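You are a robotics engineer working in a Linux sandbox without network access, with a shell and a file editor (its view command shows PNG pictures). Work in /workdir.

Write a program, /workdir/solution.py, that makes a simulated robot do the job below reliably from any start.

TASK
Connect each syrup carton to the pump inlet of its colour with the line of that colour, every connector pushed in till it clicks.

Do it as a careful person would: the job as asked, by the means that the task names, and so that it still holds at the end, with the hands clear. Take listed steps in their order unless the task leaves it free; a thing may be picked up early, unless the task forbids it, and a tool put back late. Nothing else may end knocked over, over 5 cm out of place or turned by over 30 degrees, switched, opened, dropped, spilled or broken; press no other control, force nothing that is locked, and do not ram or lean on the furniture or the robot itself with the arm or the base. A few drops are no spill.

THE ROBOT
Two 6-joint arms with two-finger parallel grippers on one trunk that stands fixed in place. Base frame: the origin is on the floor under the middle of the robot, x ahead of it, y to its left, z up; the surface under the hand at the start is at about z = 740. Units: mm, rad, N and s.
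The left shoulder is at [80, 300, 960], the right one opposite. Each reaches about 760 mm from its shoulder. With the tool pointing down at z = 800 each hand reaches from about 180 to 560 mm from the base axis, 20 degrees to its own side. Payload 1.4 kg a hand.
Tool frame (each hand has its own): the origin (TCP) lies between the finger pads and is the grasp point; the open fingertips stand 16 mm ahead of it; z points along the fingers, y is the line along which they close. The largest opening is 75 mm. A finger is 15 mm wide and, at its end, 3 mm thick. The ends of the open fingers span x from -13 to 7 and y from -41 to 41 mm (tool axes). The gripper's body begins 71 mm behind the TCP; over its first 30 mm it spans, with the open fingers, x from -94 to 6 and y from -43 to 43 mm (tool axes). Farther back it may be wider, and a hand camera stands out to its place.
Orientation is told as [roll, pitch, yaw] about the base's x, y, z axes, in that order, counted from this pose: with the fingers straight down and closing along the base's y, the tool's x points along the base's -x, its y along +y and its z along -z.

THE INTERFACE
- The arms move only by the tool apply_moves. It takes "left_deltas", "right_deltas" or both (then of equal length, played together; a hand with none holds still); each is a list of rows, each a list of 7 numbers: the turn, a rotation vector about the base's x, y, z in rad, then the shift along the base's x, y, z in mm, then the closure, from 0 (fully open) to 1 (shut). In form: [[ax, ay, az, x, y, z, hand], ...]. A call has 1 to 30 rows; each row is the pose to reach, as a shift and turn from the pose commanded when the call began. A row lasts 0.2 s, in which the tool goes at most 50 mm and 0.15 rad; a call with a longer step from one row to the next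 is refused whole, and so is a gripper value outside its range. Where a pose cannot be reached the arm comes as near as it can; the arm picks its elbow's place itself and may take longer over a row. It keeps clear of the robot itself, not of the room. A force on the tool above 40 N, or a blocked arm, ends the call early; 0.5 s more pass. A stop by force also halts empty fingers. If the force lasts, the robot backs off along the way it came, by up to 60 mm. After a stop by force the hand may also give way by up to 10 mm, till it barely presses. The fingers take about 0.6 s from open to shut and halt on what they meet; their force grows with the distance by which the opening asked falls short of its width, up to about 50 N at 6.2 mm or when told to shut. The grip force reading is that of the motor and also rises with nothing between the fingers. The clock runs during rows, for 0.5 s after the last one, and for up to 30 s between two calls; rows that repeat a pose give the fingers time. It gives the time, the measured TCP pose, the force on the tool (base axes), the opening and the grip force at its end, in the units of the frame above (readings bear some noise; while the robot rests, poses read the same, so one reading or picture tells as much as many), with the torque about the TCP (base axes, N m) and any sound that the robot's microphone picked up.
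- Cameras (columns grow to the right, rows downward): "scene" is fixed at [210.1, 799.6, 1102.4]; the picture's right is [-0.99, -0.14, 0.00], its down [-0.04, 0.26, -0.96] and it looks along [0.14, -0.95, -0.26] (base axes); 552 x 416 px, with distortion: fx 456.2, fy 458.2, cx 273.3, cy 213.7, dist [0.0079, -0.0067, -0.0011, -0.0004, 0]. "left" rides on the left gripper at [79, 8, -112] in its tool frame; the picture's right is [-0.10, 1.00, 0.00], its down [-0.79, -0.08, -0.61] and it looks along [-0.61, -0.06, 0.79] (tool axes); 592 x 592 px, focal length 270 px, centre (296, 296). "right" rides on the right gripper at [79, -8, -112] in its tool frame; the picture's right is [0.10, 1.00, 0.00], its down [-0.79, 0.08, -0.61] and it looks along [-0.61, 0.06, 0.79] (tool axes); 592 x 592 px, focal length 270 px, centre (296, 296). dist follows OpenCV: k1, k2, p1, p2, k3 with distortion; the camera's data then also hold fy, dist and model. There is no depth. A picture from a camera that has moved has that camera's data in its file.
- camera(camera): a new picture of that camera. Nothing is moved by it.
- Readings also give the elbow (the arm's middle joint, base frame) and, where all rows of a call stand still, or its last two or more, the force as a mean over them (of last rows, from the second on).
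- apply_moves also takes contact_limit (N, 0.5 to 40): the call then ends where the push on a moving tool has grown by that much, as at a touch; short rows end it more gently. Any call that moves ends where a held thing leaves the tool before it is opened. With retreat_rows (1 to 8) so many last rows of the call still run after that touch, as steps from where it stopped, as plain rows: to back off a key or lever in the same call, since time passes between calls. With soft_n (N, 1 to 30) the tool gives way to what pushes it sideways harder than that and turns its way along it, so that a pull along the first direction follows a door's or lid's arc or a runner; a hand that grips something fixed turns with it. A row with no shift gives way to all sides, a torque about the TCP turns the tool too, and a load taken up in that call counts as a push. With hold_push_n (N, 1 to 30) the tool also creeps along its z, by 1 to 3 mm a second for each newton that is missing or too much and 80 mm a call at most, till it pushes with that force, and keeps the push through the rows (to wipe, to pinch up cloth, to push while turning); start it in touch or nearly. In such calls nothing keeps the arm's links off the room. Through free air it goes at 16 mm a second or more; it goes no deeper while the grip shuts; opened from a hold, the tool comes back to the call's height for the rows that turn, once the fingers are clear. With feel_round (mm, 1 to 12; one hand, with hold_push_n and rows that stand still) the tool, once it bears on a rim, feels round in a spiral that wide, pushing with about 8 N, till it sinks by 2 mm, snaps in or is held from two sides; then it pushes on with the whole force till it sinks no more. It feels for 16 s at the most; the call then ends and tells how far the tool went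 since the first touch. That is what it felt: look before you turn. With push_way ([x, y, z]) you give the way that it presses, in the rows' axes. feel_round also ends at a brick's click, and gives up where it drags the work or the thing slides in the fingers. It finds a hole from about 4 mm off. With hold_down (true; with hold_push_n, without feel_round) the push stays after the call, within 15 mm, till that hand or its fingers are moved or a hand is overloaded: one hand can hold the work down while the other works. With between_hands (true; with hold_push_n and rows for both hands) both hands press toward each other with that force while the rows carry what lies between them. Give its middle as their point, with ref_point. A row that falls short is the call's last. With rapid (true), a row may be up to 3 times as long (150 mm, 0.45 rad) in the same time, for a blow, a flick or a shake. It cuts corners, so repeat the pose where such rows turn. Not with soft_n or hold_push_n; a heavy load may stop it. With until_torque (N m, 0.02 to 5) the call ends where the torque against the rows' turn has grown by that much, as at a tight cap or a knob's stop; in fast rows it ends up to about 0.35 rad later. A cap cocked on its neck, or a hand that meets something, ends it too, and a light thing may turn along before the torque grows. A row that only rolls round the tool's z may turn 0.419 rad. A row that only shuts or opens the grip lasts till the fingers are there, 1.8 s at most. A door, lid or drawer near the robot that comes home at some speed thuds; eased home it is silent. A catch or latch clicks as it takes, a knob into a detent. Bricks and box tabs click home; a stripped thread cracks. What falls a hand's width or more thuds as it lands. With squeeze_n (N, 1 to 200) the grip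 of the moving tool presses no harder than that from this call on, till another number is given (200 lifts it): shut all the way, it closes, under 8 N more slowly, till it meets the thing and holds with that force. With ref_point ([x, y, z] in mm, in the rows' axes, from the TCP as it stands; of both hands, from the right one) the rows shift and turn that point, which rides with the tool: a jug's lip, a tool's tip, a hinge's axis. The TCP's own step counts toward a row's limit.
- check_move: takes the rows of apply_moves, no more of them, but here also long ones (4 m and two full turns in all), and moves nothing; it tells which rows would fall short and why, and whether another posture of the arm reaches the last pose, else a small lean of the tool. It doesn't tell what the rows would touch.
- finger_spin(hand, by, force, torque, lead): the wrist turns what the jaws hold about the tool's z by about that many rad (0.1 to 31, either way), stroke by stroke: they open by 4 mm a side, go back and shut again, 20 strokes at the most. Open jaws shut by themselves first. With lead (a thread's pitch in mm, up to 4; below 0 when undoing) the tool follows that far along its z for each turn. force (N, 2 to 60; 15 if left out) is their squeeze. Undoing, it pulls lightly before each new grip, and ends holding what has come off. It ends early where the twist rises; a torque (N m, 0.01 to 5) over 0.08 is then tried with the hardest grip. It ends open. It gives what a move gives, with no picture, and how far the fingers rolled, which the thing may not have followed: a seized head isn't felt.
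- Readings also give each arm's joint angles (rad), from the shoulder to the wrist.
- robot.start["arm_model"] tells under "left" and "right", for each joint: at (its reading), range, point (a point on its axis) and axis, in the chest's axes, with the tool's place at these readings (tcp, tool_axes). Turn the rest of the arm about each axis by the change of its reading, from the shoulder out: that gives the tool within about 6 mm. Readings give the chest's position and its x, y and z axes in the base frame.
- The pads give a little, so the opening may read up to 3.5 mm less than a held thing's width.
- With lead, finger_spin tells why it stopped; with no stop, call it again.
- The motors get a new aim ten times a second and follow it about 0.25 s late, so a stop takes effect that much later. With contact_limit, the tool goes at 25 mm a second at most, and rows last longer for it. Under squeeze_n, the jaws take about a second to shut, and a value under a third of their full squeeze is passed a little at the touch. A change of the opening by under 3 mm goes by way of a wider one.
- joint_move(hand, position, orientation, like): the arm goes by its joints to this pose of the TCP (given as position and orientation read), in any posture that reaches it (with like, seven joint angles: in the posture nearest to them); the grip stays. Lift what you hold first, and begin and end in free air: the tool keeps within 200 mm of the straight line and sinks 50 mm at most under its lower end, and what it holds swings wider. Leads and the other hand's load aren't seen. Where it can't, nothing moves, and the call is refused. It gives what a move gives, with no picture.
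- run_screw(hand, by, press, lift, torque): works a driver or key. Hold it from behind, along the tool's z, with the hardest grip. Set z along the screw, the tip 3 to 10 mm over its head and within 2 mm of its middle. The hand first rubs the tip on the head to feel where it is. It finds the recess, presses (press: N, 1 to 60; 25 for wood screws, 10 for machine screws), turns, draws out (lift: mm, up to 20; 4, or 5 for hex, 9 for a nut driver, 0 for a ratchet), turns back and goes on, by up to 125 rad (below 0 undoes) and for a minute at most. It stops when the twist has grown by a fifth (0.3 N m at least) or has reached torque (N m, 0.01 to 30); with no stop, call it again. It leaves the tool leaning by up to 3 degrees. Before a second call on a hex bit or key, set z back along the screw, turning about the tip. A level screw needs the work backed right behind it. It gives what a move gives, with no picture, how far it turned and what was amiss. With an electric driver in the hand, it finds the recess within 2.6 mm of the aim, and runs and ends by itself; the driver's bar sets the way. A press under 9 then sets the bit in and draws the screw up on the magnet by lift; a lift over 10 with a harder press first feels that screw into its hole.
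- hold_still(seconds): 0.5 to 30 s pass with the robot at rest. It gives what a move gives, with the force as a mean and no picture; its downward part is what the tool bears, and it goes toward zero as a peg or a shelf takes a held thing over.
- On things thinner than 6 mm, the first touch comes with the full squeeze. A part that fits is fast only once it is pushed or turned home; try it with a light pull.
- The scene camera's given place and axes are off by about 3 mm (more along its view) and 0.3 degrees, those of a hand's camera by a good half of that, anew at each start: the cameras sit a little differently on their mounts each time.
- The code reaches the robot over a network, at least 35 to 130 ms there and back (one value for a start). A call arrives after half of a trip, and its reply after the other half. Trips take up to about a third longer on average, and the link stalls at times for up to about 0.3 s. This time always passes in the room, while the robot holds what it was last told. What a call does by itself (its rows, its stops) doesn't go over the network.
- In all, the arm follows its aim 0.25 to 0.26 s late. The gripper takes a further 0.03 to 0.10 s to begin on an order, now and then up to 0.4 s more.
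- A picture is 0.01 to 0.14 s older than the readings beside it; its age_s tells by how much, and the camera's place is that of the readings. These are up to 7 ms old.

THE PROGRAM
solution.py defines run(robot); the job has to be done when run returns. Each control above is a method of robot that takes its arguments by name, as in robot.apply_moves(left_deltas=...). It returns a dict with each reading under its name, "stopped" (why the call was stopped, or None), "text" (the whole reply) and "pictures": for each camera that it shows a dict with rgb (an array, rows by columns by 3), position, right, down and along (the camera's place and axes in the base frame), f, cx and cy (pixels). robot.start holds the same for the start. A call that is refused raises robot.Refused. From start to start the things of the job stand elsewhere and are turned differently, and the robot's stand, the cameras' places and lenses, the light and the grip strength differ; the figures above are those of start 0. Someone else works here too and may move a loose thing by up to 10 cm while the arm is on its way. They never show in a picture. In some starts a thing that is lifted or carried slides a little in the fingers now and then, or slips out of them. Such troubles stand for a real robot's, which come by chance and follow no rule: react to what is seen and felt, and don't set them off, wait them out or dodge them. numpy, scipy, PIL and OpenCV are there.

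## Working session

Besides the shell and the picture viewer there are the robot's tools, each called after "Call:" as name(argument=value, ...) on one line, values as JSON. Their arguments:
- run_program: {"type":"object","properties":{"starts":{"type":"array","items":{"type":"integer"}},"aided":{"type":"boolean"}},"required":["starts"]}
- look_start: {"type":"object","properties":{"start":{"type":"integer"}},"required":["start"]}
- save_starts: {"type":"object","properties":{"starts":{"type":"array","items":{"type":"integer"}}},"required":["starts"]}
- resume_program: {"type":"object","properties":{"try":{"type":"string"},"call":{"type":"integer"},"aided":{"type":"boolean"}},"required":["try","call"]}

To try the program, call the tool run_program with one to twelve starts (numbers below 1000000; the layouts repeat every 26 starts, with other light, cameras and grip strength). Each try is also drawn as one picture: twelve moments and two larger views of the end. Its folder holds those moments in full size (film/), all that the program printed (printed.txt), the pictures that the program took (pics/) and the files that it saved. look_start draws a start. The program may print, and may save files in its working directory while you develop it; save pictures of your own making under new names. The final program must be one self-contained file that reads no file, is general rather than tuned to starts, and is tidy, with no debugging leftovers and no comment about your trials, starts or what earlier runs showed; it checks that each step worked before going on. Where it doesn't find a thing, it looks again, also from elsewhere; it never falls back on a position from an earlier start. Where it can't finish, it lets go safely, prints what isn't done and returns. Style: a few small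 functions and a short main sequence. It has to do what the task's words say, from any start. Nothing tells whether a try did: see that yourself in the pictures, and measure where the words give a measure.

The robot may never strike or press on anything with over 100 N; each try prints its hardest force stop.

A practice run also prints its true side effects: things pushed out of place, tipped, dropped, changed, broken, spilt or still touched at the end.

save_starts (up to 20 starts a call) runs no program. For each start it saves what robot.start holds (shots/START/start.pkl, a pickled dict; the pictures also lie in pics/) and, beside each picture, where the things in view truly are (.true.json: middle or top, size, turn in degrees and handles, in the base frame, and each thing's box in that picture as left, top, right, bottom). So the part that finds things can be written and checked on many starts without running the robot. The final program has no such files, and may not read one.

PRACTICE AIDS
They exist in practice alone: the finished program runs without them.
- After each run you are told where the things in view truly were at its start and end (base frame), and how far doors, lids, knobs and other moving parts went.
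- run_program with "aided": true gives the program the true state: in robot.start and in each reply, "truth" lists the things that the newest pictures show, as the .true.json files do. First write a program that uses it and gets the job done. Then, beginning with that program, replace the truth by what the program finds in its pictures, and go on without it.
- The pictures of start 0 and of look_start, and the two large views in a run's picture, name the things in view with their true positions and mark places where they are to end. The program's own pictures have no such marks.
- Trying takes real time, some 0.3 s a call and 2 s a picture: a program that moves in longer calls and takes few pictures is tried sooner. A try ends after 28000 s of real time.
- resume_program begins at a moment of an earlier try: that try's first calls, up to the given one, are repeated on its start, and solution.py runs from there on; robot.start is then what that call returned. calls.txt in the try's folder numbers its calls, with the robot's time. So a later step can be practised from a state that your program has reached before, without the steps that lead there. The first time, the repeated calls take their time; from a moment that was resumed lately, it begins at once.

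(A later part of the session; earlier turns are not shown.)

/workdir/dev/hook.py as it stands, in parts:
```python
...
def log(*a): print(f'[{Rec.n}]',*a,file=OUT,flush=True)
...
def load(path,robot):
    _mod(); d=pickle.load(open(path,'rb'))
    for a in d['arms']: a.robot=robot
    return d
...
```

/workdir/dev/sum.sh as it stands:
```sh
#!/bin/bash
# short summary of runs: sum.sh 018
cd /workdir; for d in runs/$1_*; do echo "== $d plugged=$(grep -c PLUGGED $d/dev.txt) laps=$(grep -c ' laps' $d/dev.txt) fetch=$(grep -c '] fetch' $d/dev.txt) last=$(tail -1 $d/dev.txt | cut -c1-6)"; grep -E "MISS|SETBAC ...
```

```bash
cd /workdir; cat dev/p3_job.py
```

```text
# ---------------------------------------------------------------- looking about

GAP = 36.0                      # opening with which a connector is taken and let go
LOW = TABLE + 17.5              # height of the TCP when the leaning fingers touch the counter
CARRY = TABLE + 100
HAND = np.array([[x, side * y, z] for x, y, z in ((-13, 22, 16), (-94, 43, -71), (-94, 43, -101)) for side in (-1, 1)])
NEUTRAL = np.eye(3)


def far_end(key):
    """The port at the other end of the line."""
    return key[0], 'pump' if key[1] == 'carton' else 'carton'


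def front(world, y=None):
    """The x of the foremost face, near y or anywhere."""
    ports = [world.port(key) for key in PORTS[4:] if world.sightings[key]]
    return min([world.face()] + [port.p[0] - 50 * abs(np.sin(port.heading)) for port in ports
                                 if y is None or abs(port.p[1] - y) < 55])


def clearance(world, pose):
    """How far the hand stays from the cartons and the pump."""
    return min(front(world, y) - x for x, y, _ in pose.points(HAND))


def drawn_back(world, pose, height, margin=45):
    """The pose at a safe height and distance from the cartons and the pump."""
    reach = max(pose.points(HAND)[:, 0]) + margin - front(world)
    return pose.shifted([-max(reach, 0), 0, max(height - pose.p[2], 0)])


def travel(arm, goal):
    """Moves the empty hand over the lines."""
    start = arm.pose
    if np.linalg.norm((goal - start)[:3]) > 15:
        stops = [drawn_back(arm.world, pose, TABLE + 130) for pose in (start, goal)]
        arm.go(*[stop for stop, end in zip(stops, (start, goal)) if np.linalg.norm(stop.p - end.p) > 5], goal)


def park(arm):
    travel(arm, Pose([300, arm.sign * 400, 1000], hand_axes(0, 0.3)))


def call_up(arms, arm):
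    """Clears the way for one arm."""
    for other in arms:
        if other is not arm and not other.held:
            park(other)
    return arm


def survey(arms):
    """Finds the ports, and with them how each arm's readings are off."""
    world = arms[0].world
    for arm in arms:
        call_up(arms, arm)
        for x, y, z, heading, tilt in ((330, 230, 950, 0, 0.45), (350, -20, 880, 0.3, 0.65), (380, 150, 830, -0.3, TILT)):
            arm.go(Pose([x, arm.sign * y, z], hand_axes(arm.sign * heading, tilt)))
            arm.look()
    for y in (300, -300, 100, -100, 420, -420):
        if not all(world.sightings.values()):
            look_from(nearest(arms, y), 380, y, TABLE + 120, 0.65)
    log('ports', [(key, world.port(key).p[:2], round(np.degrees(world.port(key).heading)), world.sightings[key]) for key in PORTS])  #D


def nearest(arms, y):
    """The free arm that is nearest to y, with the way cleared for it."""
    return call_up(arms, max((arm for arm in arms if not arm.held), key=lambda arm: arm.sign * y))


def look_from(arm, x, y, z=TABLE + 150, tilt=0.5):
    y = arm.sign * max(arm.sign * y, -150)
    heading = 0.5 * np.arctan2(y - arm.sign * 300, 500)
    travel(arm, Pose([np.clip(x, 300, front(arm.world) - 95), y, z], hand_axes(heading, tilt)))
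    return arm.look()


def loose_ends(view, colour, world):
    """The connectors of a colour in a picture, each with a mark for how well it was seen."""
    found = find_connectors(view, colour, world.face())
    log('  found', colour, [(c.p[:2], round(np.degrees(c.heading)), round(float(q), 2)) for c, q in found])  #D
    return [(pose, quality - max(0, np.linalg.norm(pose.p - view.pose.p) - 270) / 300) for pose, quality in found
            if pose.p[0] < front(world, pose.p[1]) - 7]


def find_end(arms, key, y):
    """Finds the loose connector that is to go into a port, looking first about y."""
    world, colour = arms[0].world, key[0]
    wanted = 2 - sum(other[0] == colour for other in world.plugged)
    outward = np.sign(world.port(key).p[1] - world.port(far_end(key)).p[1])
    seen, chosen, spot, closer = [], None, (370, y), 0
    shifts = [-90, 90, -220, 220, -380, 380, -540, 540]
    while spot:
        arm = nearest(arms, spot[1])
        seen += loose_ends(look_from(arm, *spot), colour, world)
        ends = []
        for pose, mark in sorted(seen, key=lambda item: -item[1]):
            if len(ends) < wanted and all(np.linalg.norm(pose.p - other.p) > 16 for other, _ in ends):
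                ends.append((pose, mark))
        if ends:
            left = level(np.clip(np.mean([pose.heading for pose, _ in ends]), -0.8, 0.8))[:, 1]
            chosen, mark = max(ends, key=lambda item: outward * (item[0].p @ left))
        if ends and min(mark for _, mark in ends) < 0.7 and closer < 2:
            doubtful = min(ends, key=lambda item: item[1])[0]
            spot, closer = (doubtful.p[0] - 25, doubtful.p[1] + (25, -45)[closer]), closer + 1
        elif len(ends) < wanted and shifts and (not ends or len(shifts) > 4):
            spot = (345, np.clip(y + shifts.pop(0), -480, 480))
        else:
            spot = None
    if chosen is None:
        raise Setback(f'no loose {colour} connector was found')
    return chosen


# ---------------------------------------------------------------- handling a connector

def grasp_pose(connector, up=0.0, tilt=TILT):
    """The hand's pose that has the fingertips beside a connector lying on the counter."""
    ahead, below = 21.5 * np.sin(tilt), 16 * np.cos(tilt) + 7 * np.sin(tilt) + 1.2
    place = connector.p - level(connector.heading)[:, 0] * ahead
    return Pose([*place[:2], TABLE + below + up], hand_axes(connector.heading, tilt))


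def presenting(arm, port, depth, held=None):
    """The hand's pose that has the connector's tip so deep in a port."""
    return port @ Pose([depth - TIP, 0, 0], NEUTRAL) @ (held or arm.held).inverse()


def touch_down(arm, pose):
    path = arm.route(pose, step=8)
    arm.follow(path, learn=False)
    arm.send([path[-1] + arm.trail(arm.way) + arm.lean(-UP, np.array([7, 0, 16]))] * 2)


def pick(arm, connector, colour, tilt=TILT):
    """Takes a connector up from the counter."""
    arm.closure = 1 - GAP / 75
    travel(arm, grasp_pose(connector, 60, tilt))
    closer, quality = fit_connector([arm.look()], colour, connector, np.array([6, 6, 1.0, 0.1, 0.04, 0.15]))
    log('  prefit', closer.p - connector.p, round(np.degrees(closer.heading - connector.heading)), round(quality, 2))  #D
    if quality > 0.65:
        connector = closer
    arm.settle(grasp_pose(connector, 24, tilt), -UP, 3.0)
    touch_down(arm, grasp_pose(connector, -1, tilt))
    arm.grip(0)
    tool = arm.pose
    log('  shut', dg(tool - grasp_pose(connector, 0, tilt)), state(arm))  #D
    if not 13.5 < arm.reading('opening') < 19:
        arm.grip(GAP)
        arm.go(grasp_pose(connector, 60, tilt))
        raise Setback(f'the {colour} connector was not gripped')
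    axes = level(np.arctan2(-tool.R[0, 1], tool.R[1, 1]))
    place = tool.p + axes[:, 0] * ((connector.p - tool.p) @ axes[:, 0])
    arm.held, arm.colour = tool.inverse() @ Pose([*place[:2], TABLE + FLAT], axes), colour
    arm.go(tool.shifted(UP * 30), drawn_back(arm.world, tool, CARRY), step=20)
    arm.look()  #D


def let_go(arm):
    arm.held = None
    arm.grip(GAP)
    tool = arm.pose
    arm.go(tool.shifted(UP * 15 - 25 * tool.R[:, 2]), drawn_back(arm.world, tool, CARRY + 20), step=20)


def put_down(arm, x, y):
    """Lays the held connector on the counter, pointing at the ports."""
    tool = Pose([x, y, TABLE + FLAT], NEUTRAL) @ arm.held.inverse()
    arm.go(drawn_back(arm.world, arm.pose, CARRY), tool.shifted(UP * 70), tool.shifted(UP * 20), step=30)
    touch_down(arm, tool)
    let_go(arm)


def fetch(arms, key, y):
    """Picks up the connector for a port, with an arm that reaches both; lays it better first if none does."""
    world, port = arms[0].world, arms[0].world.port(key)
    free = sorted((arm for arm in arms if not arm.held), key=lambda arm: -arm.sign * port.p[1])
    for _ in range(4):
        connector = find_end(arms, key, y)
        y = connector.p[1]
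        choices = [(arm, tilt) for tilt in (TILT, 0.5, 0.25, 0.0) for arm in free
                   if clearance(world, grasp_pose(connector, 0, tilt)) > 6
                   and min(arm.room(grasp_pose(connector, up, tilt)) for up in (0, 60)) > 0.06]
        if not choices:
            raise Setback(f'the {key[0]} connector is out of reach')
        fit = [(arm, tilt) for arm, tilt in choices if tilt == TILT and arm.room(Pose(port.points([-20, 0, 9]), hand_axes(0))) > 0.15]
        arm, tilt = (fit or choices)[0]
        log('fetch', key, arm.side, tilt, bool(fit), connector.p, np.degrees(connector.heading))  #D
        pick(call_up(arms, arm), connector, key[0], tilt)
        if fit:
            return arm
        y += np.clip(port.p[1] - y, -60, 60) * (tilt == TILT)
        put_down(arm, front(world) - 105, y)
    raise Setback(f'the {key[0]} connector could not be laid within reach')


def sight_port(arm, key):
    """Carries the connector to its port and looks at that from beside it."""
    world = arm.world
    inward = np.sign(world.port(far_end(key)).p[1] - world.port(key).p[1])
    for side, up in ((40, 0), (-45, 0), (70, 30), (-70, 30)):
        pose = presenting(arm, world.port(key), -40).shifted([0, inward * side, 0])
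        arm.go(drawn_back(world, arm.pose, CARRY), drawn_back(world, pose, CARRY + up), step=25)
        if any(disc['key'] == key for disc in arm.look().discs):
            return
    raise Setback(f'the {key[0]} port of the {key[1]} was not seen')


def tip_in(arm, port):
    """The place of the held connector's tip in a port's axes."""
    return (port.inverse() @ arm.pose @ arm.held).points([TIP, 0, 0])


def pressing(arm, port, depth, force):
    """The command by which the tip, so deep in a port, pushes along it with that force."""
    joints = arm.joints_for(presenting(arm, port, depth))
    return joints + arm.trail(0) + arm.lean(port.R[:, 0] * force, arm.held.points([TIP, 0, 0]))


def feel_for_hole(arm, port):
    """Rubs the tip over the port in a widening spiral till it sinks in; tells whether it did."""
    goal, tip = presenting(arm, port, 0), arm.held.points([TIP, 0, 0])
    middle = last = arm.joints_for(goal)
    across = np.array([arm.joints_for(goal.shifted(axis), middle) - middle for axis in port.R.T[1:]])
    arm.follow(arm.route(goal, step=2), learn=False)
    log('  at face', tip_in(arm, port))  #D
    for first in (0, 2, 4, 6):
        commands = []
        for lap in first + np.arange(1, 17) / 8:
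            spoke = np.array([np.cos(2 * np.pi * lap), np.sin(2 * np.pi * lap)])
            joints = middle + (1 + 0.7 * lap) * spoke @ across
            arm.way, last = np.clip(arm.way + (joints - last) / 0.002, -1, 1), joints
            commands.append(joints + arm.trail(0.9 * arm.way) + arm.lean(port.R @ [5, -1.3 * spoke[1], 1.3 * spoke[0]], tip))
        arm.send(commands + [joints + arm.trail(0) + arm.lean(port.R[:, 0] * 11, tip)] * 2)
        log('  laps', first, tip_in(arm, port), arm.reading('contact_force'))  #D
        if tip_in(arm, port)[0] > 5.3:
            return True
    return False


def press_home(arm, port):
    """Follows a carton that gives way, then pushes ever harder; tells whether the connector clicked."""
    for _ in range(12):
        depth = tip_in(arm, port)[0]
        arm.send([pressing(arm, port, depth + step, 11) for step in (2, 4, 6)])
        log('  follow', tip_in(arm, port), dg(arm.pose - presenting(arm, port, 0))[3:], arm.reading('contact_force'))  #D
        if arm.clicked or tip_in(arm, port)[0] < depth + 2:
            break
    for force, raised in ((19, 0.01), (23, 0.02), (26, 0.04), (29, 0.07)):
        if arm.clicked:
            break
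        way, depth = Pose(port.p, port.R @ turn([0, -raised, 0])), tip_in(arm, port)[0] + 2
        arm.send([pressing(arm, way, depth, push) for push in (force - 4, force, force, force, force, 8, 8)])
        log('  pulse', force, tip_in(arm, port), dg(arm.pose - presenting(arm, port, 0))[3:], arm.reading('contact_force'))  #D
    clicked = arm.clicked
    arm.send([pressing(arm, port, tip_in(arm, port)[0] - 2, 0)] * 2)
    return clicked


def plug(arm, key):
    """Pushes the held connector into its port till it clicks, and lets go."""
    world = arm.world
    for _ in range(3):
        sight_port(arm, key)
        arm.go(presenting(arm, world.port(key), -25), step=20)
        arm.look()
        port = world.port(key)
        log('  port', port.p, round(np.degrees(port.heading), 1), (arm.pose @ arm.held).p, tru(arm.robot, key[0] + ' connector'))  #D
        arm.settle(presenting(arm, port, -7), port.R[:, 0])
        arm.clicked = False
        feel_for_hole(arm, port)
        if press_home(arm, port):
            world.plugged.add(key)
            let_go(arm)
            arm.look()  #D
            log('PLUGGED', key, arm.reply['t'], tru(arm.robot, key[0] + ' connector'))  #D
            return
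        arm.look()  #D
        log('MISS', key, tru(arm.robot, key[0] + ' connector'))  #D
        depth = tip_in(arm, port)[0]
        arm.go(presenting(arm, port, depth - 35), step=10, learn=False)
        if tip_in(arm, port)[0] > depth - 20:
            let_go(arm)
            raise Setback(f'the {key[0]} connector sticks in the {key[1]} without a click')
        if key[1] == 'carton':
            world.loosen(key, 20)
    put_down(arm, front(world) - 90, port.p[1])
    raise Setback(f'the {key[0]} connector did not click into the {key[1]}')


# ---------------------------------------------------------------- the job

def guess_y(world, key):
    """Where to begin looking for the connector for a port."""
    carton, pump = (world.port((key[0], owner)).p[1] for owner in ('carton', 'pump'))
    if any(other[0] == key[0] for other in world.plugged):
        return carton + np.clip(pump - carton, -100, 100)
    middle = np.mean([world.port(other).p[1] for other in PORTS[:4]])
    return carton if abs(carton - middle) > 240 else middle - (carton - middle) / 2


def connect(arms, key, holder=None):
    """Plugs one port, beginning afresh after each setback."""
    world = arms[0].world
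    for _ in range(4):
        if key in world.plugged:
            return
        try:
            arm, holder = holder or fetch(arms, key, guess_y(world, key)), None
            plug(arm, key)
        except Setback as setback:
            print(setback)
            log('SETBACK', setback)  #D
            for arm in arms:
                if arm.held and arm.reading('opening') < 10:
                    let_go(arm)
                elif arm.held and arm.colour == key[0]:
                    put_down(arm, front(world) - 100, arm.pose.p[1])


def swap(arms, lifted, dragged):
    """Two lines lie before each other's ports: one hangs in a hand while the other goes across."""
    world = arms[0].world
    arm = fetch(arms, lifted, guess_y(world, lifted))
    y, goal = arm.pose.p[1], world.port(lifted).p[1]
    hang = lambda x, y, z: Pose([x, y, z], hand_axes(0))
    arm.go(hang(400, y, 950), hang(400, arm.sign * max(arm.sign * y, 50), 1130), hang(420, goal + arm.sign * 90, 1130), step=25)
    log('hang', state(arm))  #D
    connect(arms, dragged)
    call_up(arms, arm)
    x, side = front(world) - 110, -arm.sign
    arm.go(hang(x + 90, goal + side * 50, 1130), step=20)
    arm.go(hang(x + 90, goal + side * 50, 1070), hang(x + 60, goal + side * 30, 960), hang(x, goal, 860), step=25)
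    connect(arms, lifted, arm)


def run(robot):
    robot = Rec(robot)  #D
    world = Map()
    arms = [Arm(robot, side, world) for side in ('left', 'right')]
    survey(arms)
    for colour in ('red', 'yellow'):
        connect(arms, (colour, 'carton'))
    save('s1', arms)  #D
    inner = [('orange', 'carton'), ('green', 'carton')]
    swap(arms, *(inner if world.port(inner[0]).p[1] + world.port(inner[1]).p[1] < 0 else inner[::-1]))
    save('s2', arms)  #D
    for colour in ('orange', 'green', 'yellow', 'red'):
        connect(arms, (colour, 'pump'))
    for arm in arms:
        park(arm)
    print('not done:', [key for key in PORTS if key not in world.plugged])
```

```bash
cd /workdir; ls runs/018_start0 runs/018_start0/film; dev/sum.sh 018 170 14; grep -E "PLUGGED|MISS|fetch|hang|ports" runs/018_start0/dev.txt | cut -c1-260
```

```text
runs/018_start0:
calls.txt
dev.txt
film
film.png
log.pkl
pics
printed.txt
s1.pkl
s2.pkl
solution.py
views.pkl

runs/018_start0/film:
00_0s.png
01_24s.png
02_63s.png
03_87s.png
04_125s.png
05_158s.png
06_228s.png
07_289s.png
08_403s.png
09_501s.png
10_655s.png
11_703s.png
== runs/018_start0 plugged=7 laps=21 fetch=10 last=[430] 
[39]   >> apply_moves stopped in row 6 (left hand): the arm was blocked; the commanded pose is now the measured one []
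[40]   >> apply_moves stopped in row 9 (left hand): the arm was blocked; the commanded pose is now the measured one []
[42] MISS ('red', 'carton') [([456.0, 275.0, 793.0], -8.0, 97), ([395.0, 172.0, 748.0], -29.0, 90)]
[57]   >> apply_moves stopped in row 6 (left hand): the arm was blocked; the commanded pose is now the measured one []
[58]   >> apply_moves stopped in row 9 (left hand): the arm was blocked; the commanded pose is now the measured one ['heard: snap']
[88]   >> apply_moves stopped in row 19 (right hand): the arm was blocked; the commanded pose is now the measured one []
[149]   >> apply_moves stopped in row 7 (right hand): the arm was blocked; the commanded pose is now the measured one []
[150]   >> apply_moves stopped in row 8 (right hand): the arm was blocked; the commanded pose is now the measured one []
[152] MISS ('orange', 'carton') [([455.0, -205.0, 791.0], -1.0, 97), ([396.0, -77.0, 748.0], 27.0, 90)]
[164]   >> apply_moves stopped in row 7 (right hand): the arm was blocked; the commanded pose is now the measured one []
[165]   >> apply_moves stopped in row 8 (right hand): the arm was blocked; the commanded pose is now the measured one []
[167] MISS ('orange', 'carton') [([454.0, -195.0, 792.0], 4.0, 97), ([399.0, -76.0, 748.0], 28.0, 90)]
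[179]   >> apply_moves stopped in row 7 (right hand): the arm was blocked; the commanded pose is now the measured one []
[180]   >> apply_moves stopped in row 9 (right hand): the arm was blocked; the commanded pose is now the measured one []
== runs/018_start1 plugged=7 laps=55 fetch=13 last=[721] 
[37]   >> apply_moves stopped in row 7 (left hand): the arm was blocked; the commanded pose is now the measured one []
[38]   >> apply_moves stopped in row 8 (left hand): the arm was blocked; the commanded pose is now the measured one []
[40] MISS ('red', 'carton') [([506.0, 286.0, 795.0], 4.0, 91), ([448.0, 153.0, 749.0], -26.0, 90)]
[80]   >> apply_moves stopped in row 7 (right hand): the arm was blocked; the commanded pose is now the measured one []
[81]   >> apply_moves stopped in row 8 (right hand): the force on the tool passed its limit at 41 N (the readings are from after the stop); the commanded pose is now the 
[83] MISS ('yellow', 'carton') [([507.0, -319.0, 791.0], -1.0, 90), ([460.0, -206.0, 749.0], 18.0, 90)]
[96]   >> apply_moves stopped in row 7 (right hand): the arm was blocked; the commanded pose is now the measured one []
[97]   >> apply_moves stopped in row 8 (right hand): the arm was blocked; the commanded pose is now the measured one []
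[98]   >> apply_moves stopped in row 9 (right hand): the force on the tool passed its limit at 40 N (the readings are from after the stop); the commanded pose is now the 
[100] MISS ('yellow', 'carton') [([507.0, -319.0, 794.0], -1.0, 91), ([467.0, -202.0, 749.0], 21.0, 90)]
[113]   >> apply_moves stopped in row 7 (right hand): the arm was blocked; the commanded pose is now the measured one []
[114]   >> apply_moves stopped in row 8 (right hand): the arm was blocked; the commanded pose is now the measured one []
[115]   >> apply_moves stopped in row 9 (right hand): the arm was blocked; the commanded pose is now the measured one []
[117] MISS ('yellow', 'carton') [([507.0, -319.0, 795.0], 1.0, 91), ([469.0, -202.0, 749.0], 19.0, 90)]
== runs/018_start3 plugged=8 laps=27 fetch=8 last=[286] 
[39]   >> apply_moves stopped in row 18 (left hand): the arm was blocked; the commanded pose is now the measured one []
[40]   >> apply_moves stopped in row 19 (left hand): the arm was blocked; the commanded pose is now the measured one []
[41]   >> apply_moves stopped in row 19 (left hand): the arm was blocked; the commanded pose is now the measured one []
[72]   >> apply_moves stopped in row 18 (right hand): the arm was blocked; the commanded pose is now the measured one []
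[204]   >> apply_moves stopped in row 7 (left hand): the arm was blocked; the commanded pose is now the measured one []
[206] MISS ('green', 'pump') [([519.0, 151.0, 790.0], 1.0, 91), ([503.0, 66.0, 785.0], -1.0, 89)]
[264]   >> apply_moves stopped in row 5 (left hand): the force on the tool passed its limit at 40 N (the readings are from after the stop); the commanded pose is now the 
[14] ports [(('red', 'pump'), array([479.3,  13.2]), 0, 6), (('orange', 'pump'), array([479.3, -99.5]), 0, 6), (('yellow', 'pump'), array([479.4, -43.2]), 0, 6), (('green', 'pump'), array([479.4,  69.9]), 0, 6), (('red', 'carton'), array([477.6, 287.2]), -1, 4
[17] fetch ('red', 'carton') left 0.8377580409572782 True [427.4 276.1 747.9] -34.780917484238785
[42] MISS ('red', 'carton') [([456.0, 275.0, 793.0], -8.0, 97), ([395.0, 172.0, 748.0], -29.0, 90)]
[62] PLUGGED ('red', 'carton') 95.6 [([469.0, 277.0, 789.0], 0.0, 93), ([407.0, 156.0, 748.0], -25.0, 90)]
[67] fetch ('yellow', 'carton') right 0.8377580409572782 True [ 351.6 -341.4  747.4] -7.090084540155606
[94] PLUGGED ('yellow', 'carton') 140.7 [([468.0, -315.0, 790.0], 0.0, 90), ([415.0, -218.0, 749.0], 15.0, 90)]
[97] fetch ('orange', 'carton') right 0.8377580409572782 True [356.   40.5 748.1] -3.717202458339447
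[108] hang t=168 p=[ 418.9 -292.5 1129.4] F=[5.6 2.  6.3] op=15.6
[110] fetch ('green', 'carton') left 0.8377580409572782 True [413.5 -80.7 748. ] -27.849533920007747
[134] PLUGGED ('green', 'carton') 210.6 [([469.0, 163.0, 790.0], 0.0, 91), ([388.0, -6.0, 748.0], -45.0, 90)]
[152] MISS ('orange', 'carton') [([455.0, -205.0, 791.0], -1.0, 97), ([396.0, -77.0, 748.0], 27.0, 90)]
[167] MISS ('orange', 'carton') [([454.0, -195.0, 792.0], 4.0, 97), ([399.0, -76.0, 748.0], 28.0, 90)]
[182] MISS ('orange', 'carton') [([454.0, -203.0, 792.0], 0.0, 100), ([401.0, -75.0, 748.0], 27.0, 90)]
[194] fetch ('orange', 'carton') right 0.8377580409572782 True [ 381.4 -197.5  748.4] 0.3853881761335642
[218] MISS ('orange', 'carton') [([455.0, -197.0, 791.0], 6.0, 91), ([401.0, -87.0, 749.0], 28.0, 90)]
[234] PLUGGED ('orange', 'carton') 376.1 [([469.0, -203.0, 790.0], 1.0, 90), ([407.0, -80.0, 749.0], 26.0, 90)]
[236] fetch ('orange', 'pump') right 0.8377580409572782 True [399.1 -76.  748.5] 26.270990784150452
[260] PLUGGED ('orange', 'pump') 412.3 [([469.0, -203.0, 790.0], 0.0, 90), ([468.0, -104.0, 790.0], 0.0, 90)]
[263] fetch ('green', 'pump') left 0.8377580409572782 True [379.1  -1.  747.9] -44.95985587620571
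[291] PLUGGED ('green', 'pump') 458.9 [([469.0, 163.0, 790.0], 0.0, 91), ([468.0, 64.0, 790.0], 0.0, 90)]
[296] fetch ('yellow', 'pump') right 0.8377580409572782 True [ 413.7 -214.2  748.2] 18.066939348073042
[323] MISS ('yellow', 'pump') [([468.0, -314.0, 790.0], -3.0, 91), ([453.0, -68.0, 781.0], -2.0, 89)]
[343] fetch ('yellow', 'pump') left 0.25 False [443.1 -33.1 748.7] -141.39052410905708
[380] fetch ('red', 'pump') left 0.8377580409572782 True [397.9 162.  748.1] -24.8799982733114
[409] MISS ('red', 'pump') [([469.0, 277.0, 789.0], 2.0, 92), ([429.0, 64.0, 774.0], 5.0, 90)]
[430] PLUGGED ('red', 'pump') 699.1 [([469.0, 276.0, 790.0], 3.0, 90), ([468.0, 8.0, 790.0], 0.0, 90)]
```

View /workdir/runs/018_start0/film.png

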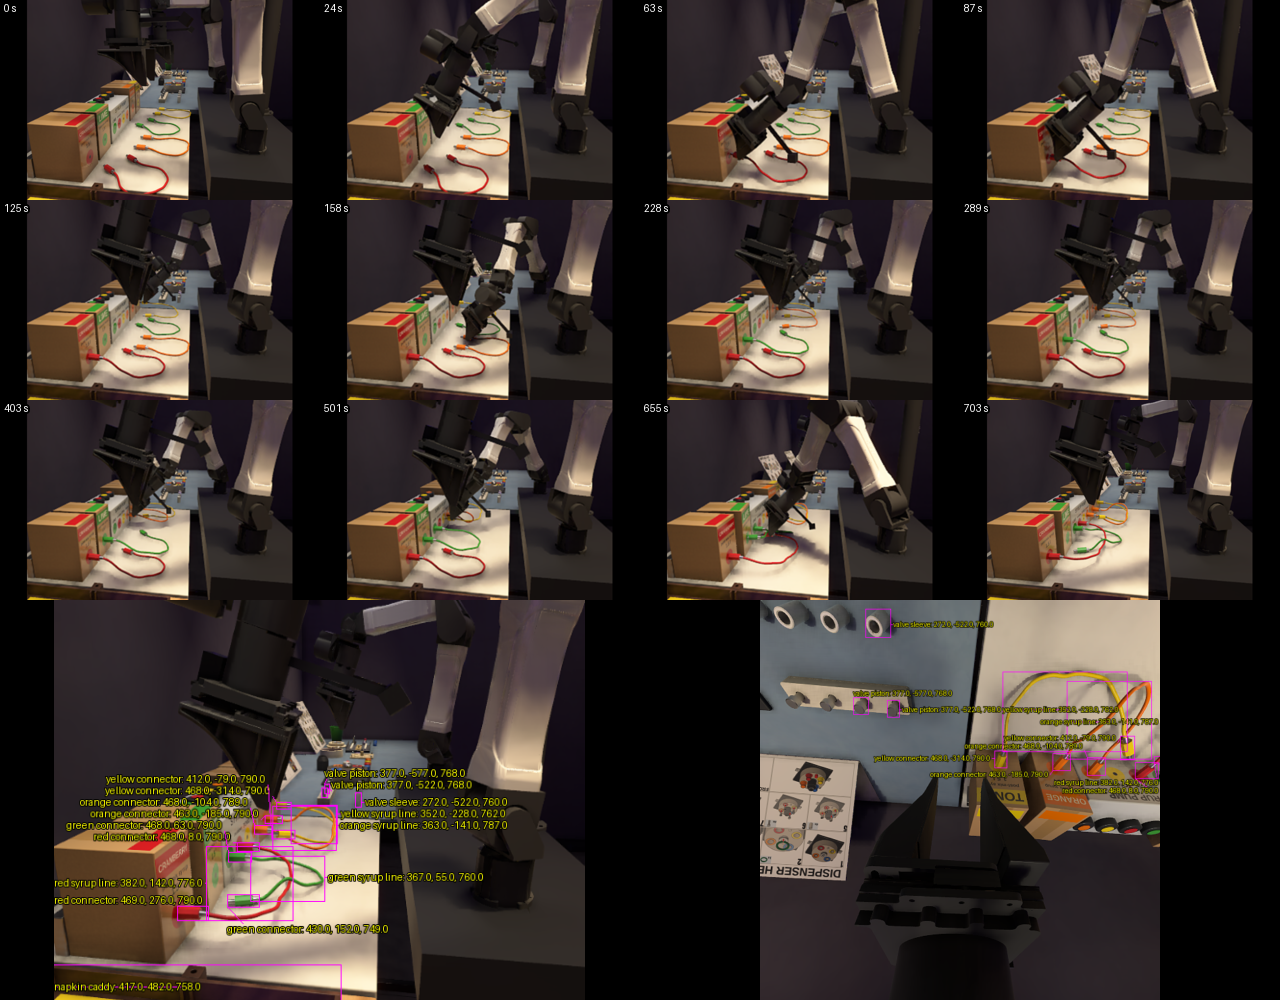

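```bash
cd /workdir; cat runs/018_start0/printed.txt | tail; python3 - <<'E'
import pickle
L=pickle.load(open('runs/018_start0/log.pkl','rb'))
for n,name,kw,r in L[-60:]:
    if r.get('truth') and name=='camera':
        print(n,[(t['name'][:8],t['centre'],t['yaw']) for t in r['truth'] if 'conn' in t['name'] or 'carton' in t['name']])
print(L[-1][3]['truth'])
E
```

```text
the orange connector did not click into the carton
the yellow port of the pump was not seen
the yellow connector was not gripped
the yellow connector is out of reach
the yellow connector is out of reach
not done: [('yellow', 'pump')]
373 [('red conn', [469.0, 277.0, 789.0], 90.0), ('red conn', [407.0, 156.0, 748.0], 65.0), ('green co', [469.0, 163.0, 790.0], 90.0), ('green co', [468.0, 64.0, 790.0], 90.0), ('orange c', [463.0, -185.0, 790.0], 82.0), ('orange c', [468.0, -104.0, 789.0], 90.0), ('yellow c', [468.0, -314.0, 790.0], 87.0), ('yellow c', [412.0, -79.0, 790.0], 127.0), ('orange s', [548.0, -196.0, 820.0], -96.0), ('tonic sy', [552.0, -315.0, 820.0], -90.0), ('cranberr', [553.0, 277.0, 820.0], -90.0)]
375 [('red conn', [469.0, 277.0, 789.0], 90.0), ('red conn', [407.0, 156.0, 748.0], 65.0), ('green co', [469.0, 163.0, 790.0], 90.0), ('green co', [468.0, 64.0, 790.0], 90.0), ('orange c', [463.0, -185.0, 790.0], 82.0), ('orange c', [468.0, -104.0, 789.0], 90.0), ('yellow c', [468.0, -314.0, 790.0], 87.0), ('yellow c', [412.0, -79.0, 790.0], 127.0), ('orange s', [548.0, -196.0, 820.0], -96.0), ('lime syr', [553.0, 163.0, 820.0], -90.0), ('cranberr', [553.0, 277.0, 820.0], -90.0)]
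377 [('red conn', [469.0, 277.0, 789.0], 90.0), ('red conn', [407.0, 156.0, 748.0], 65.0), ('green co', [469.0, 163.0, 790.0], 90.0), ('green co', [468.0, 64.0, 790.0], 90.0), ('orange c', [463.0, -185.0, 790.0], 82.0), ('orange c', [468.0, -104.0, 789.0], 90.0), ('yellow c', [468.0, -314.0, 790.0], 87.0), ('yellow c', [412.0, -79.0, 790.0], 127.0), ('orange s', [548.0, -196.0, 820.0], -96.0), ('tonic sy', [552.0, -315.0, 820.0], -90.0), ('lime syr', [553.0, 163.0, 820.0], -90.0)]
380 [('red conn', [469.0, 277.0, 789.0], 90.0), ('red conn', [407.0, 156.0, 748.0], 65.0), ('green co', [469.0, 163.0, 790.0], 90.0), ('green co', [468.0, 64.0, 790.0], 90.0), ('orange c', [463.0, -185.0, 790.0], 82.0), ('orange c', [468.0, -104.0, 789.0], 90.0), ('yellow c', [468.0, -314.0, 790.0], 87.0), ('yellow c', [412.0, -79.0, 790.0], 127.0), ('lime syr', [553.0, 163.0, 820.0], -90.0), ('cranberr', [553.0, 277.0, 820.0], -90.0)]
382 [('red conn', [469.0, 277.0, 789.0], 90.0), ('red conn', [407.0, 156.0, 748.0], 65.0), ('green co', [469.0, 163.0, 790.0], 90.0), ('green co', [468.0, 64.0, 790.0], 90.0), ('orange c', [463.0, -185.0, 790.0], 82.0), ('orange c', [468.0, -104.0, 789.0], 90.0), ('yellow c', [468.0, -314.0, 790.0], 87.0), ('yellow c', [412.0, -79.0, 790.0], 127.0), ('lime syr', [553.0, 163.0, 820.0], -90.0), ('cranberr', [553.0, 277.0, 820.0], -90.0)]
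389 [('red conn', [469.0, 277.0, 789.0], 90.0), ('red conn', [396.0, 164.0, 818.0], 66.0), ('green co', [469.0, 163.0, 793.0], 89.0), ('green co', [468.0, 64.0, 790.0], 90.0), ('orange c', [463.0, -185.0, 790.0], 82.0), ('orange c', [468.0, -104.0, 789.0], 90.0), ('yellow c', [468.0, -314.0, 790.0], 87.0), ('yellow c', [412.0, -79.0, 790.0], 127.0), ('lime syr', [553.0, 163.0, 820.0], -90.0), ('cranberr', [553.0, 277.0, 820.0], -90.0)]
391 [('red conn', [469.0, 277.0, 789.0], 91.0), ('red conn', [408.0, 93.0, 807.0], 93.0), ('green co', [464.0, 143.0, 792.0], 103.0), ('green co', [468.0, 64.0, 790.0], 90.0), ('orange c', [463.0, -185.0, 790.0], 82.0), ('orange c', [468.0, -104.0, 789.0], 90.0), ('yellow c', [468.0, -314.0, 790.0], 87.0), ('yellow c', [412.0, -79.0, 790.0], 127.0), ('lime syr', [548.0, 155.0, 820.0], -84.0), ('cranberr', [553.0, 277.0, 820.0], -90.0)]
393 [('red conn', [469.0, 277.0, 789.0], 91.0), ('red conn', [425.0, 75.0, 774.0], 94.0), ('green co', [464.0, 142.0, 790.0], 107.0), ('green co', [468.0, 64.0, 789.0], 91.0), ('orange c', [463.0, -185.0, 790.0], 82.0), ('orange c', [468.0, -104.0, 789.0], 90.0), ('yellow c', [468.0, -314.0, 790.0], 87.0), ('yellow c', [412.0, -79.0, 790.0], 127.0), ('lime syr', [548.0, 155.0, 820.0], -84.0), ('cranberr', [553.0, 277.0, 820.0], -90.0)]
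409 [('red conn', [469.0, 277.0, 789.0], 92.0), ('red conn', [429.0, 64.0, 774.0], 95.0), ('green co', [461.0, 140.0, 789.0], 110.0), ('green co', [468.0, 63.0, 790.0], 93.0), ('orange c', [463.0, -185.0, 790.0], 82.0), ('orange c', [468.0, -104.0, 789.0], 90.0), ('yellow c', [468.0, -314.0, 790.0], 87.0), ('yellow c', [412.0, -79.0, 790.0], 127.0), ('lime syr', [548.0, 156.0, 820.0], -84.0), ('cranberr', [553.0, 277.0, 820.0], -90.0)]
412 [('red conn', [469.0, 276.0, 789.0], 93.0), ('red conn', [424.0, 39.0, 837.0], 90.0), ('green co', [463.0, 103.0, 797.0], 107.0), ('green co', [468.0, 63.0, 791.0], 91.0), ('orange c', [463.0, -185.0, 790.0], 82.0), ('orange c', [468.0, -104.0, 789.0], 90.0), ('yellow c', [468.0, -314.0, 790.0], 87.0), ('yellow c', [412.0, -79.0, 790.0], 127.0), ('lime syr', [548.0, 156.0, 820.0], -84.0), ('orange s', [548.0, -196.0, 820.0], -96.0)]
414 [('red conn', [469.0, 275.0, 790.0], 95.0), ('red conn', [428.0, -43.0, 844.0], 91.0), ('green co', [465.0, 27.0, 812.0], 94.0), ('green co', [468.0, 63.0, 791.0], 91.0), ('orange c', [463.0, -185.0, 790.0], 82.0), ('orange c', [468.0, -104.0, 789.0], 90.0), ('yellow c', [468.0, -314.0, 790.0], 87.0), ('yellow c', [412.0, -79.0, 790.0], 127.0), ('orange s', [548.0, -196.0, 820.0], -96.0), ('lime syr', [548.0, 156.0, 820.0], -84.0)]
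416 [('red conn', [469.0, 276.0, 790.0], 93.0), ('red conn', [423.0, 69.0, 868.0], 90.0), ('green co', [462.0, 111.0, 830.0], 100.0), ('green co', [468.0, 63.0, 791.0], 91.0), ('orange c', [463.0, -185.0, 790.0], 82.0), ('orange c', [468.0, -104.0, 789.0], 90.0), ('yellow c', [468.0, -314.0, 790.0], 87.0), ('yellow c', [412.0, -79.0, 790.0], 127.0), ('lime syr', [548.0, 156.0, 820.0], -84.0), ('cranberr', [553.0, 277.0, 820.0], -90.0)]
418 [('red conn', [469.0, 276.0, 790.0], 93.0), ('red conn', [445.0, -2.0, 802.0], 90.0), ('green co', [469.0, 73.0, 806.0], 87.0), ('green co', [468.0, 63.0, 791.0], 92.0), ('orange c', [463.0, -185.0, 790.0], 82.0), ('orange c', [468.0, -104.0, 789.0], 90.0), ('yellow c', [468.0, -314.0, 790.0], 87.0), ('yellow c', [412.0, -79.0, 790.0], 127.0), ('lime syr', [548.0, 156.0, 820.0], -84.0), ('orange s', [548.0, -196.0, 820.0], -96.0)]
430 [('red conn', [469.0, 276.0, 790.0], 93.0), ('red conn', [468.0, 8.0, 790.0], 90.0), ('green co', [465.0, 68.0, 815.0], 103.0), ('green co', [468.0, 63.0, 790.0], 92.0), ('orange c', [463.0, -185.0, 790.0], 82.0), ('orange c', [468.0, -104.0, 789.0], 90.0), ('yellow c', [468.0, -314.0, 790.0], 87.0), ('yellow c', [412.0, -79.0, 790.0], 127.0), ('lime syr', [548.0, 156.0, 820.0], -84.0), ('orange s', [548.0, -196.0, 820.0], -96.0)]
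[{'name': 'red syrup line', 'centre': [382.0, 142.0, 776.0], 'corners': [[385.0, 256.0, 780.0], [381.0, 33.0, 776.0], [444.0, 8.0, 790.0], [444.0, 275.0, 790.0]], 'top_z': 790.0}, {'name': 'red connector', 'centre': [469.0, 276.0, 790.0], 'size': [17.0, 17.0, 53.0], 'yaw': 93.0, 'tilt': 90, 'foot_top_z': [781.0, 798.0]}, {'name': 'red connector', 'centre': [468.0, 8.0, 790.0], 'size': [17.0, 17.0, 53.0], 'yaw': 90.0, 'tilt': 90, 'foot_top_z': [782.0, 798.0]}, {'name': 'green syrup line', 'centre': [367.0, 55.0, 760.0], 'corners': [[310.0, 57.0, 745.0], [341.0, -5.0, 747.0], [444.0, 63.0, 790.0], [407.0, 145.0, 749.0]], 'top_z': 790.0}, {'name': 'green connector', 'centre': [430.0, 152.0, 749.0], 'size': [17.0, 17.0, 53.0], 'yaw': 109.0, 'tilt': 90, 'foot_top_z': [737.0, 761.0]}, {'name': 'green connector', 'centre': [468.0, 63.0, 790.0], 'size': [17.0, 17.0, 53.0], 'yaw': 92.0, 'tilt': 89, 'foot_top_z': [782.0, 799.0]}, {'name': 'orange syrup line', 'centre': [363.0, -141.0, 787.0], 'corners': [[314.0, -175.0, 811.0], [438.0, -182.0, 790.0], [444.0, -104.0, 788.0], [326.0, -99.0, 757.0]], 'top_z': 823.0}, {'name': 'orange connector', 'centre': [463.0, -185.0, 790.0], 'size': [17.0, 17.0, 53.0], 'yaw': 82.0, 'tilt': 91, 'foot_top_z': [780.0, 800.0]}, {'name': 'orange connector', 'centre': [468.0, -104.0, 789.0], 'size': [17.0, 17.0, 53.0], 'yaw': 90.0, 'tilt': 92, 'foot_top_z': [780.0, 799.0]}, {'name': 'yellow syrup line', 'centre': [352.0, -228.0, 762.0], 'corners': [[323.0, -162.0, 745.0], [356.0, -315.0, 769.0], [443.0, -313.0, 790.0], [394.0, -95.0, 784.0]], 'top_z': 790.0}, {'name': 'yellow connector', 'centre': [468.0, -314.0, 790.0], 'size': [17.0, 17.0, 53.0], 'yaw': 87.0, 'tilt': 91, 'foot_top_z': [781.0, 798.0]}, {'name': 'yellow connector', 'centre': [412.0, -79.0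, 790.0], 'size': [17.0, 17.0, 53.0], 'yaw': 127.0, 'tilt': 103, 'foot_top_z': [773.0, 806.0]}, {'name': 'valve piston', 'centre': [377.0, -522.0, 768.0], 'size': [17.0, 17.0, 48.0], 'yaw': 90.0, 'tilt': 0, 'foot_top_z': [744.0, 792.0]}, {'name': 'valve sleeve', 'centre': [272.0, -522.0, 760.0], 'size': [20.0, 20.0, 40.0], 'yaw': 90.0, 'tilt': 0, 'foot_top_z': [740.0, 780.0]}, {'name': 'napkin caddy', 'centre': [417.0, 482.0, 758.0], 'size': [222.0, 350.0, 36.0], 'yaw': -90.0, 'tilt': 0, 'foot_top_z': [740.0, 776.0]}, {'name': 'valve piston', 'centre': [377.0, -577.0, 768.0], 'size': [17.0, 17.0, 48.0], 'yaw': 90.0, 'tilt': 0, 'foot_top_z': [744.0, 792.0]}]
```

```bash
cd /workdir
sed -n '/\[31\]/,/\[62\]/p' runs/018_start0/dev.txt | cut -c1-200; cat dev/lay.py | head -30
```

```text
[31]    settle [-0.2  2.7  0.6 -0.  -0.   0.7]
[32]    settle [ 0.1  0.3  1.4 -0.  -0.   0.3]
[33]   at face [ 0.  -0.3 -0.9]
[34]   laps 0 [18.4 -1.3 17.1] [-7.9  0.5  0.5]
[35]   follow [21.1 -2.8  7.1] [-0.3 -1.1 -0.7] [-23.4   2.    7. ]
[36]   follow [21.3 -3.2  5.3] [-0.4 -0.6 -0.8] [-24.3   2.4   7.3]
[37]   pulse 19 [21.6 -4.3  3.8] [-0.3 -0.6 -0.8] [-12.8   2.8   7.9]
[38]   pulse 23 [21.5 -1.9  3.4] [-0.4 -0.6 -0.6] [-10.5  -0.1   3.5]
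[39]   >> apply_moves stopped in row 6 (left hand): the arm was blocked; the commanded pose is now the measured one []
[39]   pulse 26 [20.1 -4.6  3.8] [-0.3 -1.3 -0.9] [ 0.9 -0.2 -2.9]
[40]   >> apply_moves stopped in row 9 (left hand): the arm was blocked; the commanded pose is now the measured one []
[40]   pulse 29 [21.6 -3.7  9.8] [-0.6 -3.8 -0.6] [ 0.6 -0.5 -2.6]
[42] MISS ('red', 'carton') [([456.0, 275.0, 793.0], -8.0, 97), ([395.0, 172.0, 748.0], -29.0, 90)]
[47]   port [479.7 284.  790. ] 0.5 [429.  278.6 791.4] [([430.0, 271.0, 792.0], 0.0, 96), ([394.0, 168.0, 748.0], -12.0, 90)]
[48]    settle [ 0.5 -2.5  0.6 -0.1  0.1 -0. ]
[49]    settle [-0.5 -0.4 -0.  -0.   0.1 -0.1]
[50]   at face [0.5 0.5 0.4]
[51]   laps 0 [5.4 1.2 2.2] [-6.5  0.  -5.7]
[52]   follow [ 9.  -0.8  0.1] [-0.3 -0.5 -0.2] [-12.8   0.7  -2.9]
[53]   follow [11.5  1.  -0.2] [-0.3 -0.1  0.1] [-17.    0.9   0.2]
[54]   follow [11.6  1.  -0.6] [-0.2  0.3  0.1] [-18.2   0.8   1. ]
[55]   pulse 19 [11.9  0.1 -0.2] [-0.2  0.1 -0.1] [-10.2   1.3   1.1]
[56]   pulse 23 [11.9  0.1 -1.3] [-0.2  0.2 -0.1] [-8.5  0.3  4. ]
[57]   >> apply_moves stopped in row 6 (left hand): the arm was blocked; the commanded pose is now the measured one []
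[57]   pulse 26 [15.2  0.3  0.2] [-0.2 -1.3 -0.1] [ 2.6 -0.3 -3. ]
[58]   >> apply_moves stopped in row 9 (left hand): the arm was blocked; the commanded pose is now the measured one ['heard: snap']
[58]   pulse 29 [15.   0.8  1.4] [-0.4 -3.1 -0. ] [ 2.1 -0.3 -4.9]
[62] PLUGGED ('red', 'carton') 95.6 [([469.0, 277.0, 789.0], 0.0, 93), ([407.0, 156.0, 748.0], -25.0, 90)]
import json,glob,numpy as np,cv2
from PIL import Image
C={'red':(220,0,0),'green':(0,160,0),'orange':(255,130,0),'yellow':(200,200,0)}
tiles=[]
for s in range(26):
    im=np.full((200,500,3),255,np.uint8); T=[]
    for f in glob.glob(f'/workdir/shots/{s}/pics/*.true.json'):
        d=json.load(open(f)); T+=d if isinstance(d,list) else d.get('things',d)
    P=lambda p:(int(250-p[1]/2),int((570-p[0])/2))
    for t in T:
        c=C.get(t['name'].split()[0],(0,0,0))
        if 'connector' in t['name']:
            a=np.radians(t['yaw']-90); u=np.array([np.cos(a),np.sin(a)]); p=np.array(t['centre'][:2])
            cv2.line(im,P(p-15*u),P(p+15*u),c,7); cv2.line(im,P(p-27*u),P(p+26*u),c,3)
        elif 'line' in t['name']:
            k=np.array(t['corners'])[:,:2]; cv2.polylines(im,[np.array([P(p) for p in k])],True,c,1)
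        elif 'carton' in t['name'] or 'pump' in t['name']:
            x,y=t['centre'][:2]; w=50 if 'carton' in t['name'] else 117
            cv2.line(im,P((x-70,y-w)),P((x-70,y+w)),(90,90,90),2)
    cv2.putText(im,str(s),(3,14),0,.5,(0,0,0)); im[-1]=0; im[:,-1]=0; tiles.append(im)
tiles+= [tiles[0]*0]*2
Image.fromarray(np.vstack([np.hstack(tiles[i:i+4]) for i in range(0,28,4)])).save('v/lay.png')
```

```bash
cd /workdir; python3 - <<'E'
import pickle
L=pickle.load(open('runs/018_start0/log.pkl','rb'))
for n,name,kw,r in L[28:45]:
    print(n,name,[(t['centre'],t['yaw'],t['tilt']) for t in r.get('truth',[]) if t['name']=='red connector'][:1], list(r.get('pictures',{})))
print(L[36][3]['text'][:1500])
E
```

```text
28 camera [([411.0, 246.0, 829.0], 89.0, 89)] []
29 apply_moves [([410.0, 284.0, 786.0], 83.0, 89)] []
30 camera [([411.0, 283.0, 786.0], 83.0, 90)] []
31 apply_moves [([431.0, 284.0, 790.0], 84.0, 90)] []
32 apply_moves [([431.0, 282.0, 790.0], 84.0, 90)] []
33 apply_moves [([437.0, 280.0, 788.0], 83.0, 90)] []
34 apply_moves [([454.0, 277.0, 802.0], 83.0, 94)] []
35 apply_moves [([456.0, 276.0, 795.0], 83.0, 91)] []
36 apply_moves [([456.0, 276.0, 793.0], 82.0, 90)] []
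37 apply_moves [([457.0, 275.0, 791.0], 82.0, 90)] []
38 apply_moves [([457.0, 275.0, 791.0], 82.0, 90)] []
39 apply_moves [([456.0, 275.0, 791.0], 82.0, 91)] []
40 apply_moves [([457.0, 275.0, 796.0], 82.0, 99)] []
41 apply_moves [([456.0, 275.0, 793.0], 82.0, 97)] []
42 camera [([456.0, 275.0, 793.0], 82.0, 97)] []
43 apply_moves [([428.0, 277.0, 792.0], 82.0, 96)] []
44 apply_moves [([405.0, 242.0, 838.0], 82.0, 97)] []
t: 52.8
left_position: [441.4, 276.3, 806.7]
left_orientation: [-0.061, -0.866, -0.061]
left_contact_force: [-24.3, 2.4, 7.3]
left_ft_torque: [-0.02, -0.22, -0.08]
left_opening: 15.3
left_finger_force: 49.9
left_joint angles: [0.026, 0.302, 0.0, 2.541, -0.565, 1.482, -0.023]
left_elbow: [158.1, 297.1, 1212.0]
right_position: [303.1, -409.0, 1005.8]
right_orientation: [-0.098, -0.305, 0.1]
right_contact_force: [-2.9, 1.1, -3.0]
right_ft_torque: [0.06, -0.08, -0.07]
right_opening: 75.1
right_finger_force: 0.1
right_joint angles: [-0.382, -0.161, 0.0, 1.866, 1.119, 1.518, -0.457]
right_elbow: [38.9, -291.9, 1221.0]
left joints allow a turn about the tool's z of: [2.094, -2.094]
chest position: [-0.4, 0.1, 960.0]
chest axes: [[1.0, 0.0, 0.0005], [0.0, 1.0, 0.0], [-0.0005, 0.0, 1.0]]
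```

```bash
cd /workdir; cat > dev/t11.py <<'E'
import pickle,re,sys,glob,numpy as np
np.set_printoptions(precision=1,suppress=True,linewidth=200)
CART={'red':'cranb','green':'lime','orange':'orange s','yellow':'tonic'}
INL={'orange':-84,'yellow':-28,'red':28,'green':84}
def truth_at(L,n,pred):
    for k in list(range(n,-1,-1))+list(range(n,len(L))):
        T=[t for t in (L[k][3].get('truth') or []) if pred(t['name'])]
        if T: return T
def true_port(L,n,key):
    if key[1]=='carton':
        t=truth_at(L,n,lambda s:s.startswith(CART[key[0]]) and 'carton' in s)[0]; a=np.radians(t['yaw']+90)
        return np.array(t['centre'])-[70*np.cos(a),70*np.sin(a),30],a
    t=truth_at(L,n,lambda s:'pump' in s)[0]
    return np.array([t['centre'][0]-min(t['size'][:2])/2,t['centre'][1]+INL[key[0]],790]),0.
def true_tip(L,n,key):
    p,a=true_port(L,n,key)
    T=truth_at(L,n,lambda s:s==key[0]+' connector'); t=min(T,key=lambda t:np.linalg.norm(t['centre']-p))
    h=np.radians(t['yaw']-90); e=np.radians(90-t['tilt'])
    d=np.array(t['centre'])+26*np.array([np.cos(h)*np.cos(e),np.sin(h)*np.cos(e),np.sin(e)])-p
    return np.array([d[0]*np.cos(a)+d[1]*np.sin(a),-d[0]*np.sin(a)+d[1]*np.cos(a),d[2]]),round(np.degrees(h-a)),round(np.degrees(e)),p,round(np.degrees(a))
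if __name__=='__main__':
  for d in sorted(glob.glob(f'runs/{sys.argv[1]}_*')):
    L=pickle.load(open(d+'/log.pkl','rb')); lines=open(d+'/dev.txt').read().split('\n'); print(d)
    for i,l in enumerate(lines):
        if 'at face' in l:
            n=int(l[1:l.index(']')]); res=next(x for x in lines[i:] if 'MISS' in x or 'PLUGGED' in x or 'SETBACK' in x or x=='')
            m=re.search(r"\('(\w+)', '(\w+)'\)",res)
            if not m: continue
            key=m.groups(); j=lines.index(res); laps=sum('laps' in x for x in lines[i:j])
            tip,h,e,p,a=true_tip(L,n,key); p2,a2=true_port(L,int(res[1:res.index(']')]),key)
            print(n,key[0][:3],key[1][:4],'est',l.split('face')[1].strip(),'true',tip,'h',h,'e',e,'port',p[:2].round(),a,'moved',(p2-p)[:2].round(),'laps',laps,res.split()[1])
E
python3 dev/t11.py 018; python3 - <<'E'
import pickle
L=pickle.load(open('/workdir/runs/018_start0/log.pkl','rb'))
print([t for t in L[0][3]['truth'] if 'pump' in t['name'] or 'lime' in t['name']])
E
```

```text
runs/018_start0
33 red cart est [ 0.  -0.3 -0.9] true [-18.2  -2.7  -2. ] h -6 e 0 port [481. 279.] -1 moved [ 2. -2.] laps 1 MISS
50 red cart est [0.5 0.5 0.4] true [-2.1  1.  -1.7] h 0 e -6 port [483. 277.] 0 moved [0. 0.] laps 1 PLUGGED
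87 yel cart est [1.6 0.3 2. ] true [-3.  0.  0.] h 0 e 0 port [ 482. -315.] 0 moved [0. 0.] laps 1 PLUGGED
126 gre cart est [-1.1  0.2 -0.7] true [1. 0. 0.] h 0 e 0 port [482. 163.] 0 moved [1. 0.] laps 2 PLUGGED
144 ora cart est [-2.3  0.1 -0.3] true [-5.  1.  1.] h 0 e 0 port [ 482. -203.] 0 moved [1. 0.] laps 1 MISS
159 ora cart est [ 0.3 -1.6  0.6] true [-15.2   2.4  -0.7] h 3 e -6 port [ 483. -203.] 0 moved [0. 0.] laps 1 MISS
174 ora cart est [-0.5 -0.2 -1. ] true [-5.1  1.  -1.7] h 0 e -6 port [ 483. -203.] 0 moved [0. 0.] laps 1 MISS
210 ora cart est [-1.5 -1.7 -0.4] true [-15.1   1.3   1. ] h 5 e 0 port [ 483. -203.] 0 moved [0. 0.] laps 1 MISS
226 ora cart est [0.3 0.6 0.4] true [-1.   1.9  2. ] h 2 e 0 port [ 483. -203.] 0 moved [0. 0.] laps 1 PLUGGED
[{'name': 'lime syrup carton', 'centre': [552.0, 163.0, 820.0], 'size': [100.0, 140.0, 160.0], 'yaw': -90.0, 'tilt': 0, 'foot_top_z': [740.0, 900.0]}]Traceback (most recent call last):
  File "/workdir/dev/t11.py", line 30, in <module>
    tip,h,e,p,a=true_tip(L,n,key); p2,a2=true_port(L,int(res[1:res.index(']')]),key)
                ~~~~~~~~^^^^^^^^^
  File "/workdir/dev/t11.py", line 16, in true_tip
    p,a=true_port(L,n,key)
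        ~~~~~~~~~^^^^^^^^^
  File "/workdir/dev/t11.py", line 13, in true_port
    t=truth_at(L,n,lambda s:'pump' in s)[0]
      ~~~~~~~~~~~~~~~~~~~~~~~~~~~~~~~~~~^^^
TypeError: 'NoneType' object is not subscriptable
```

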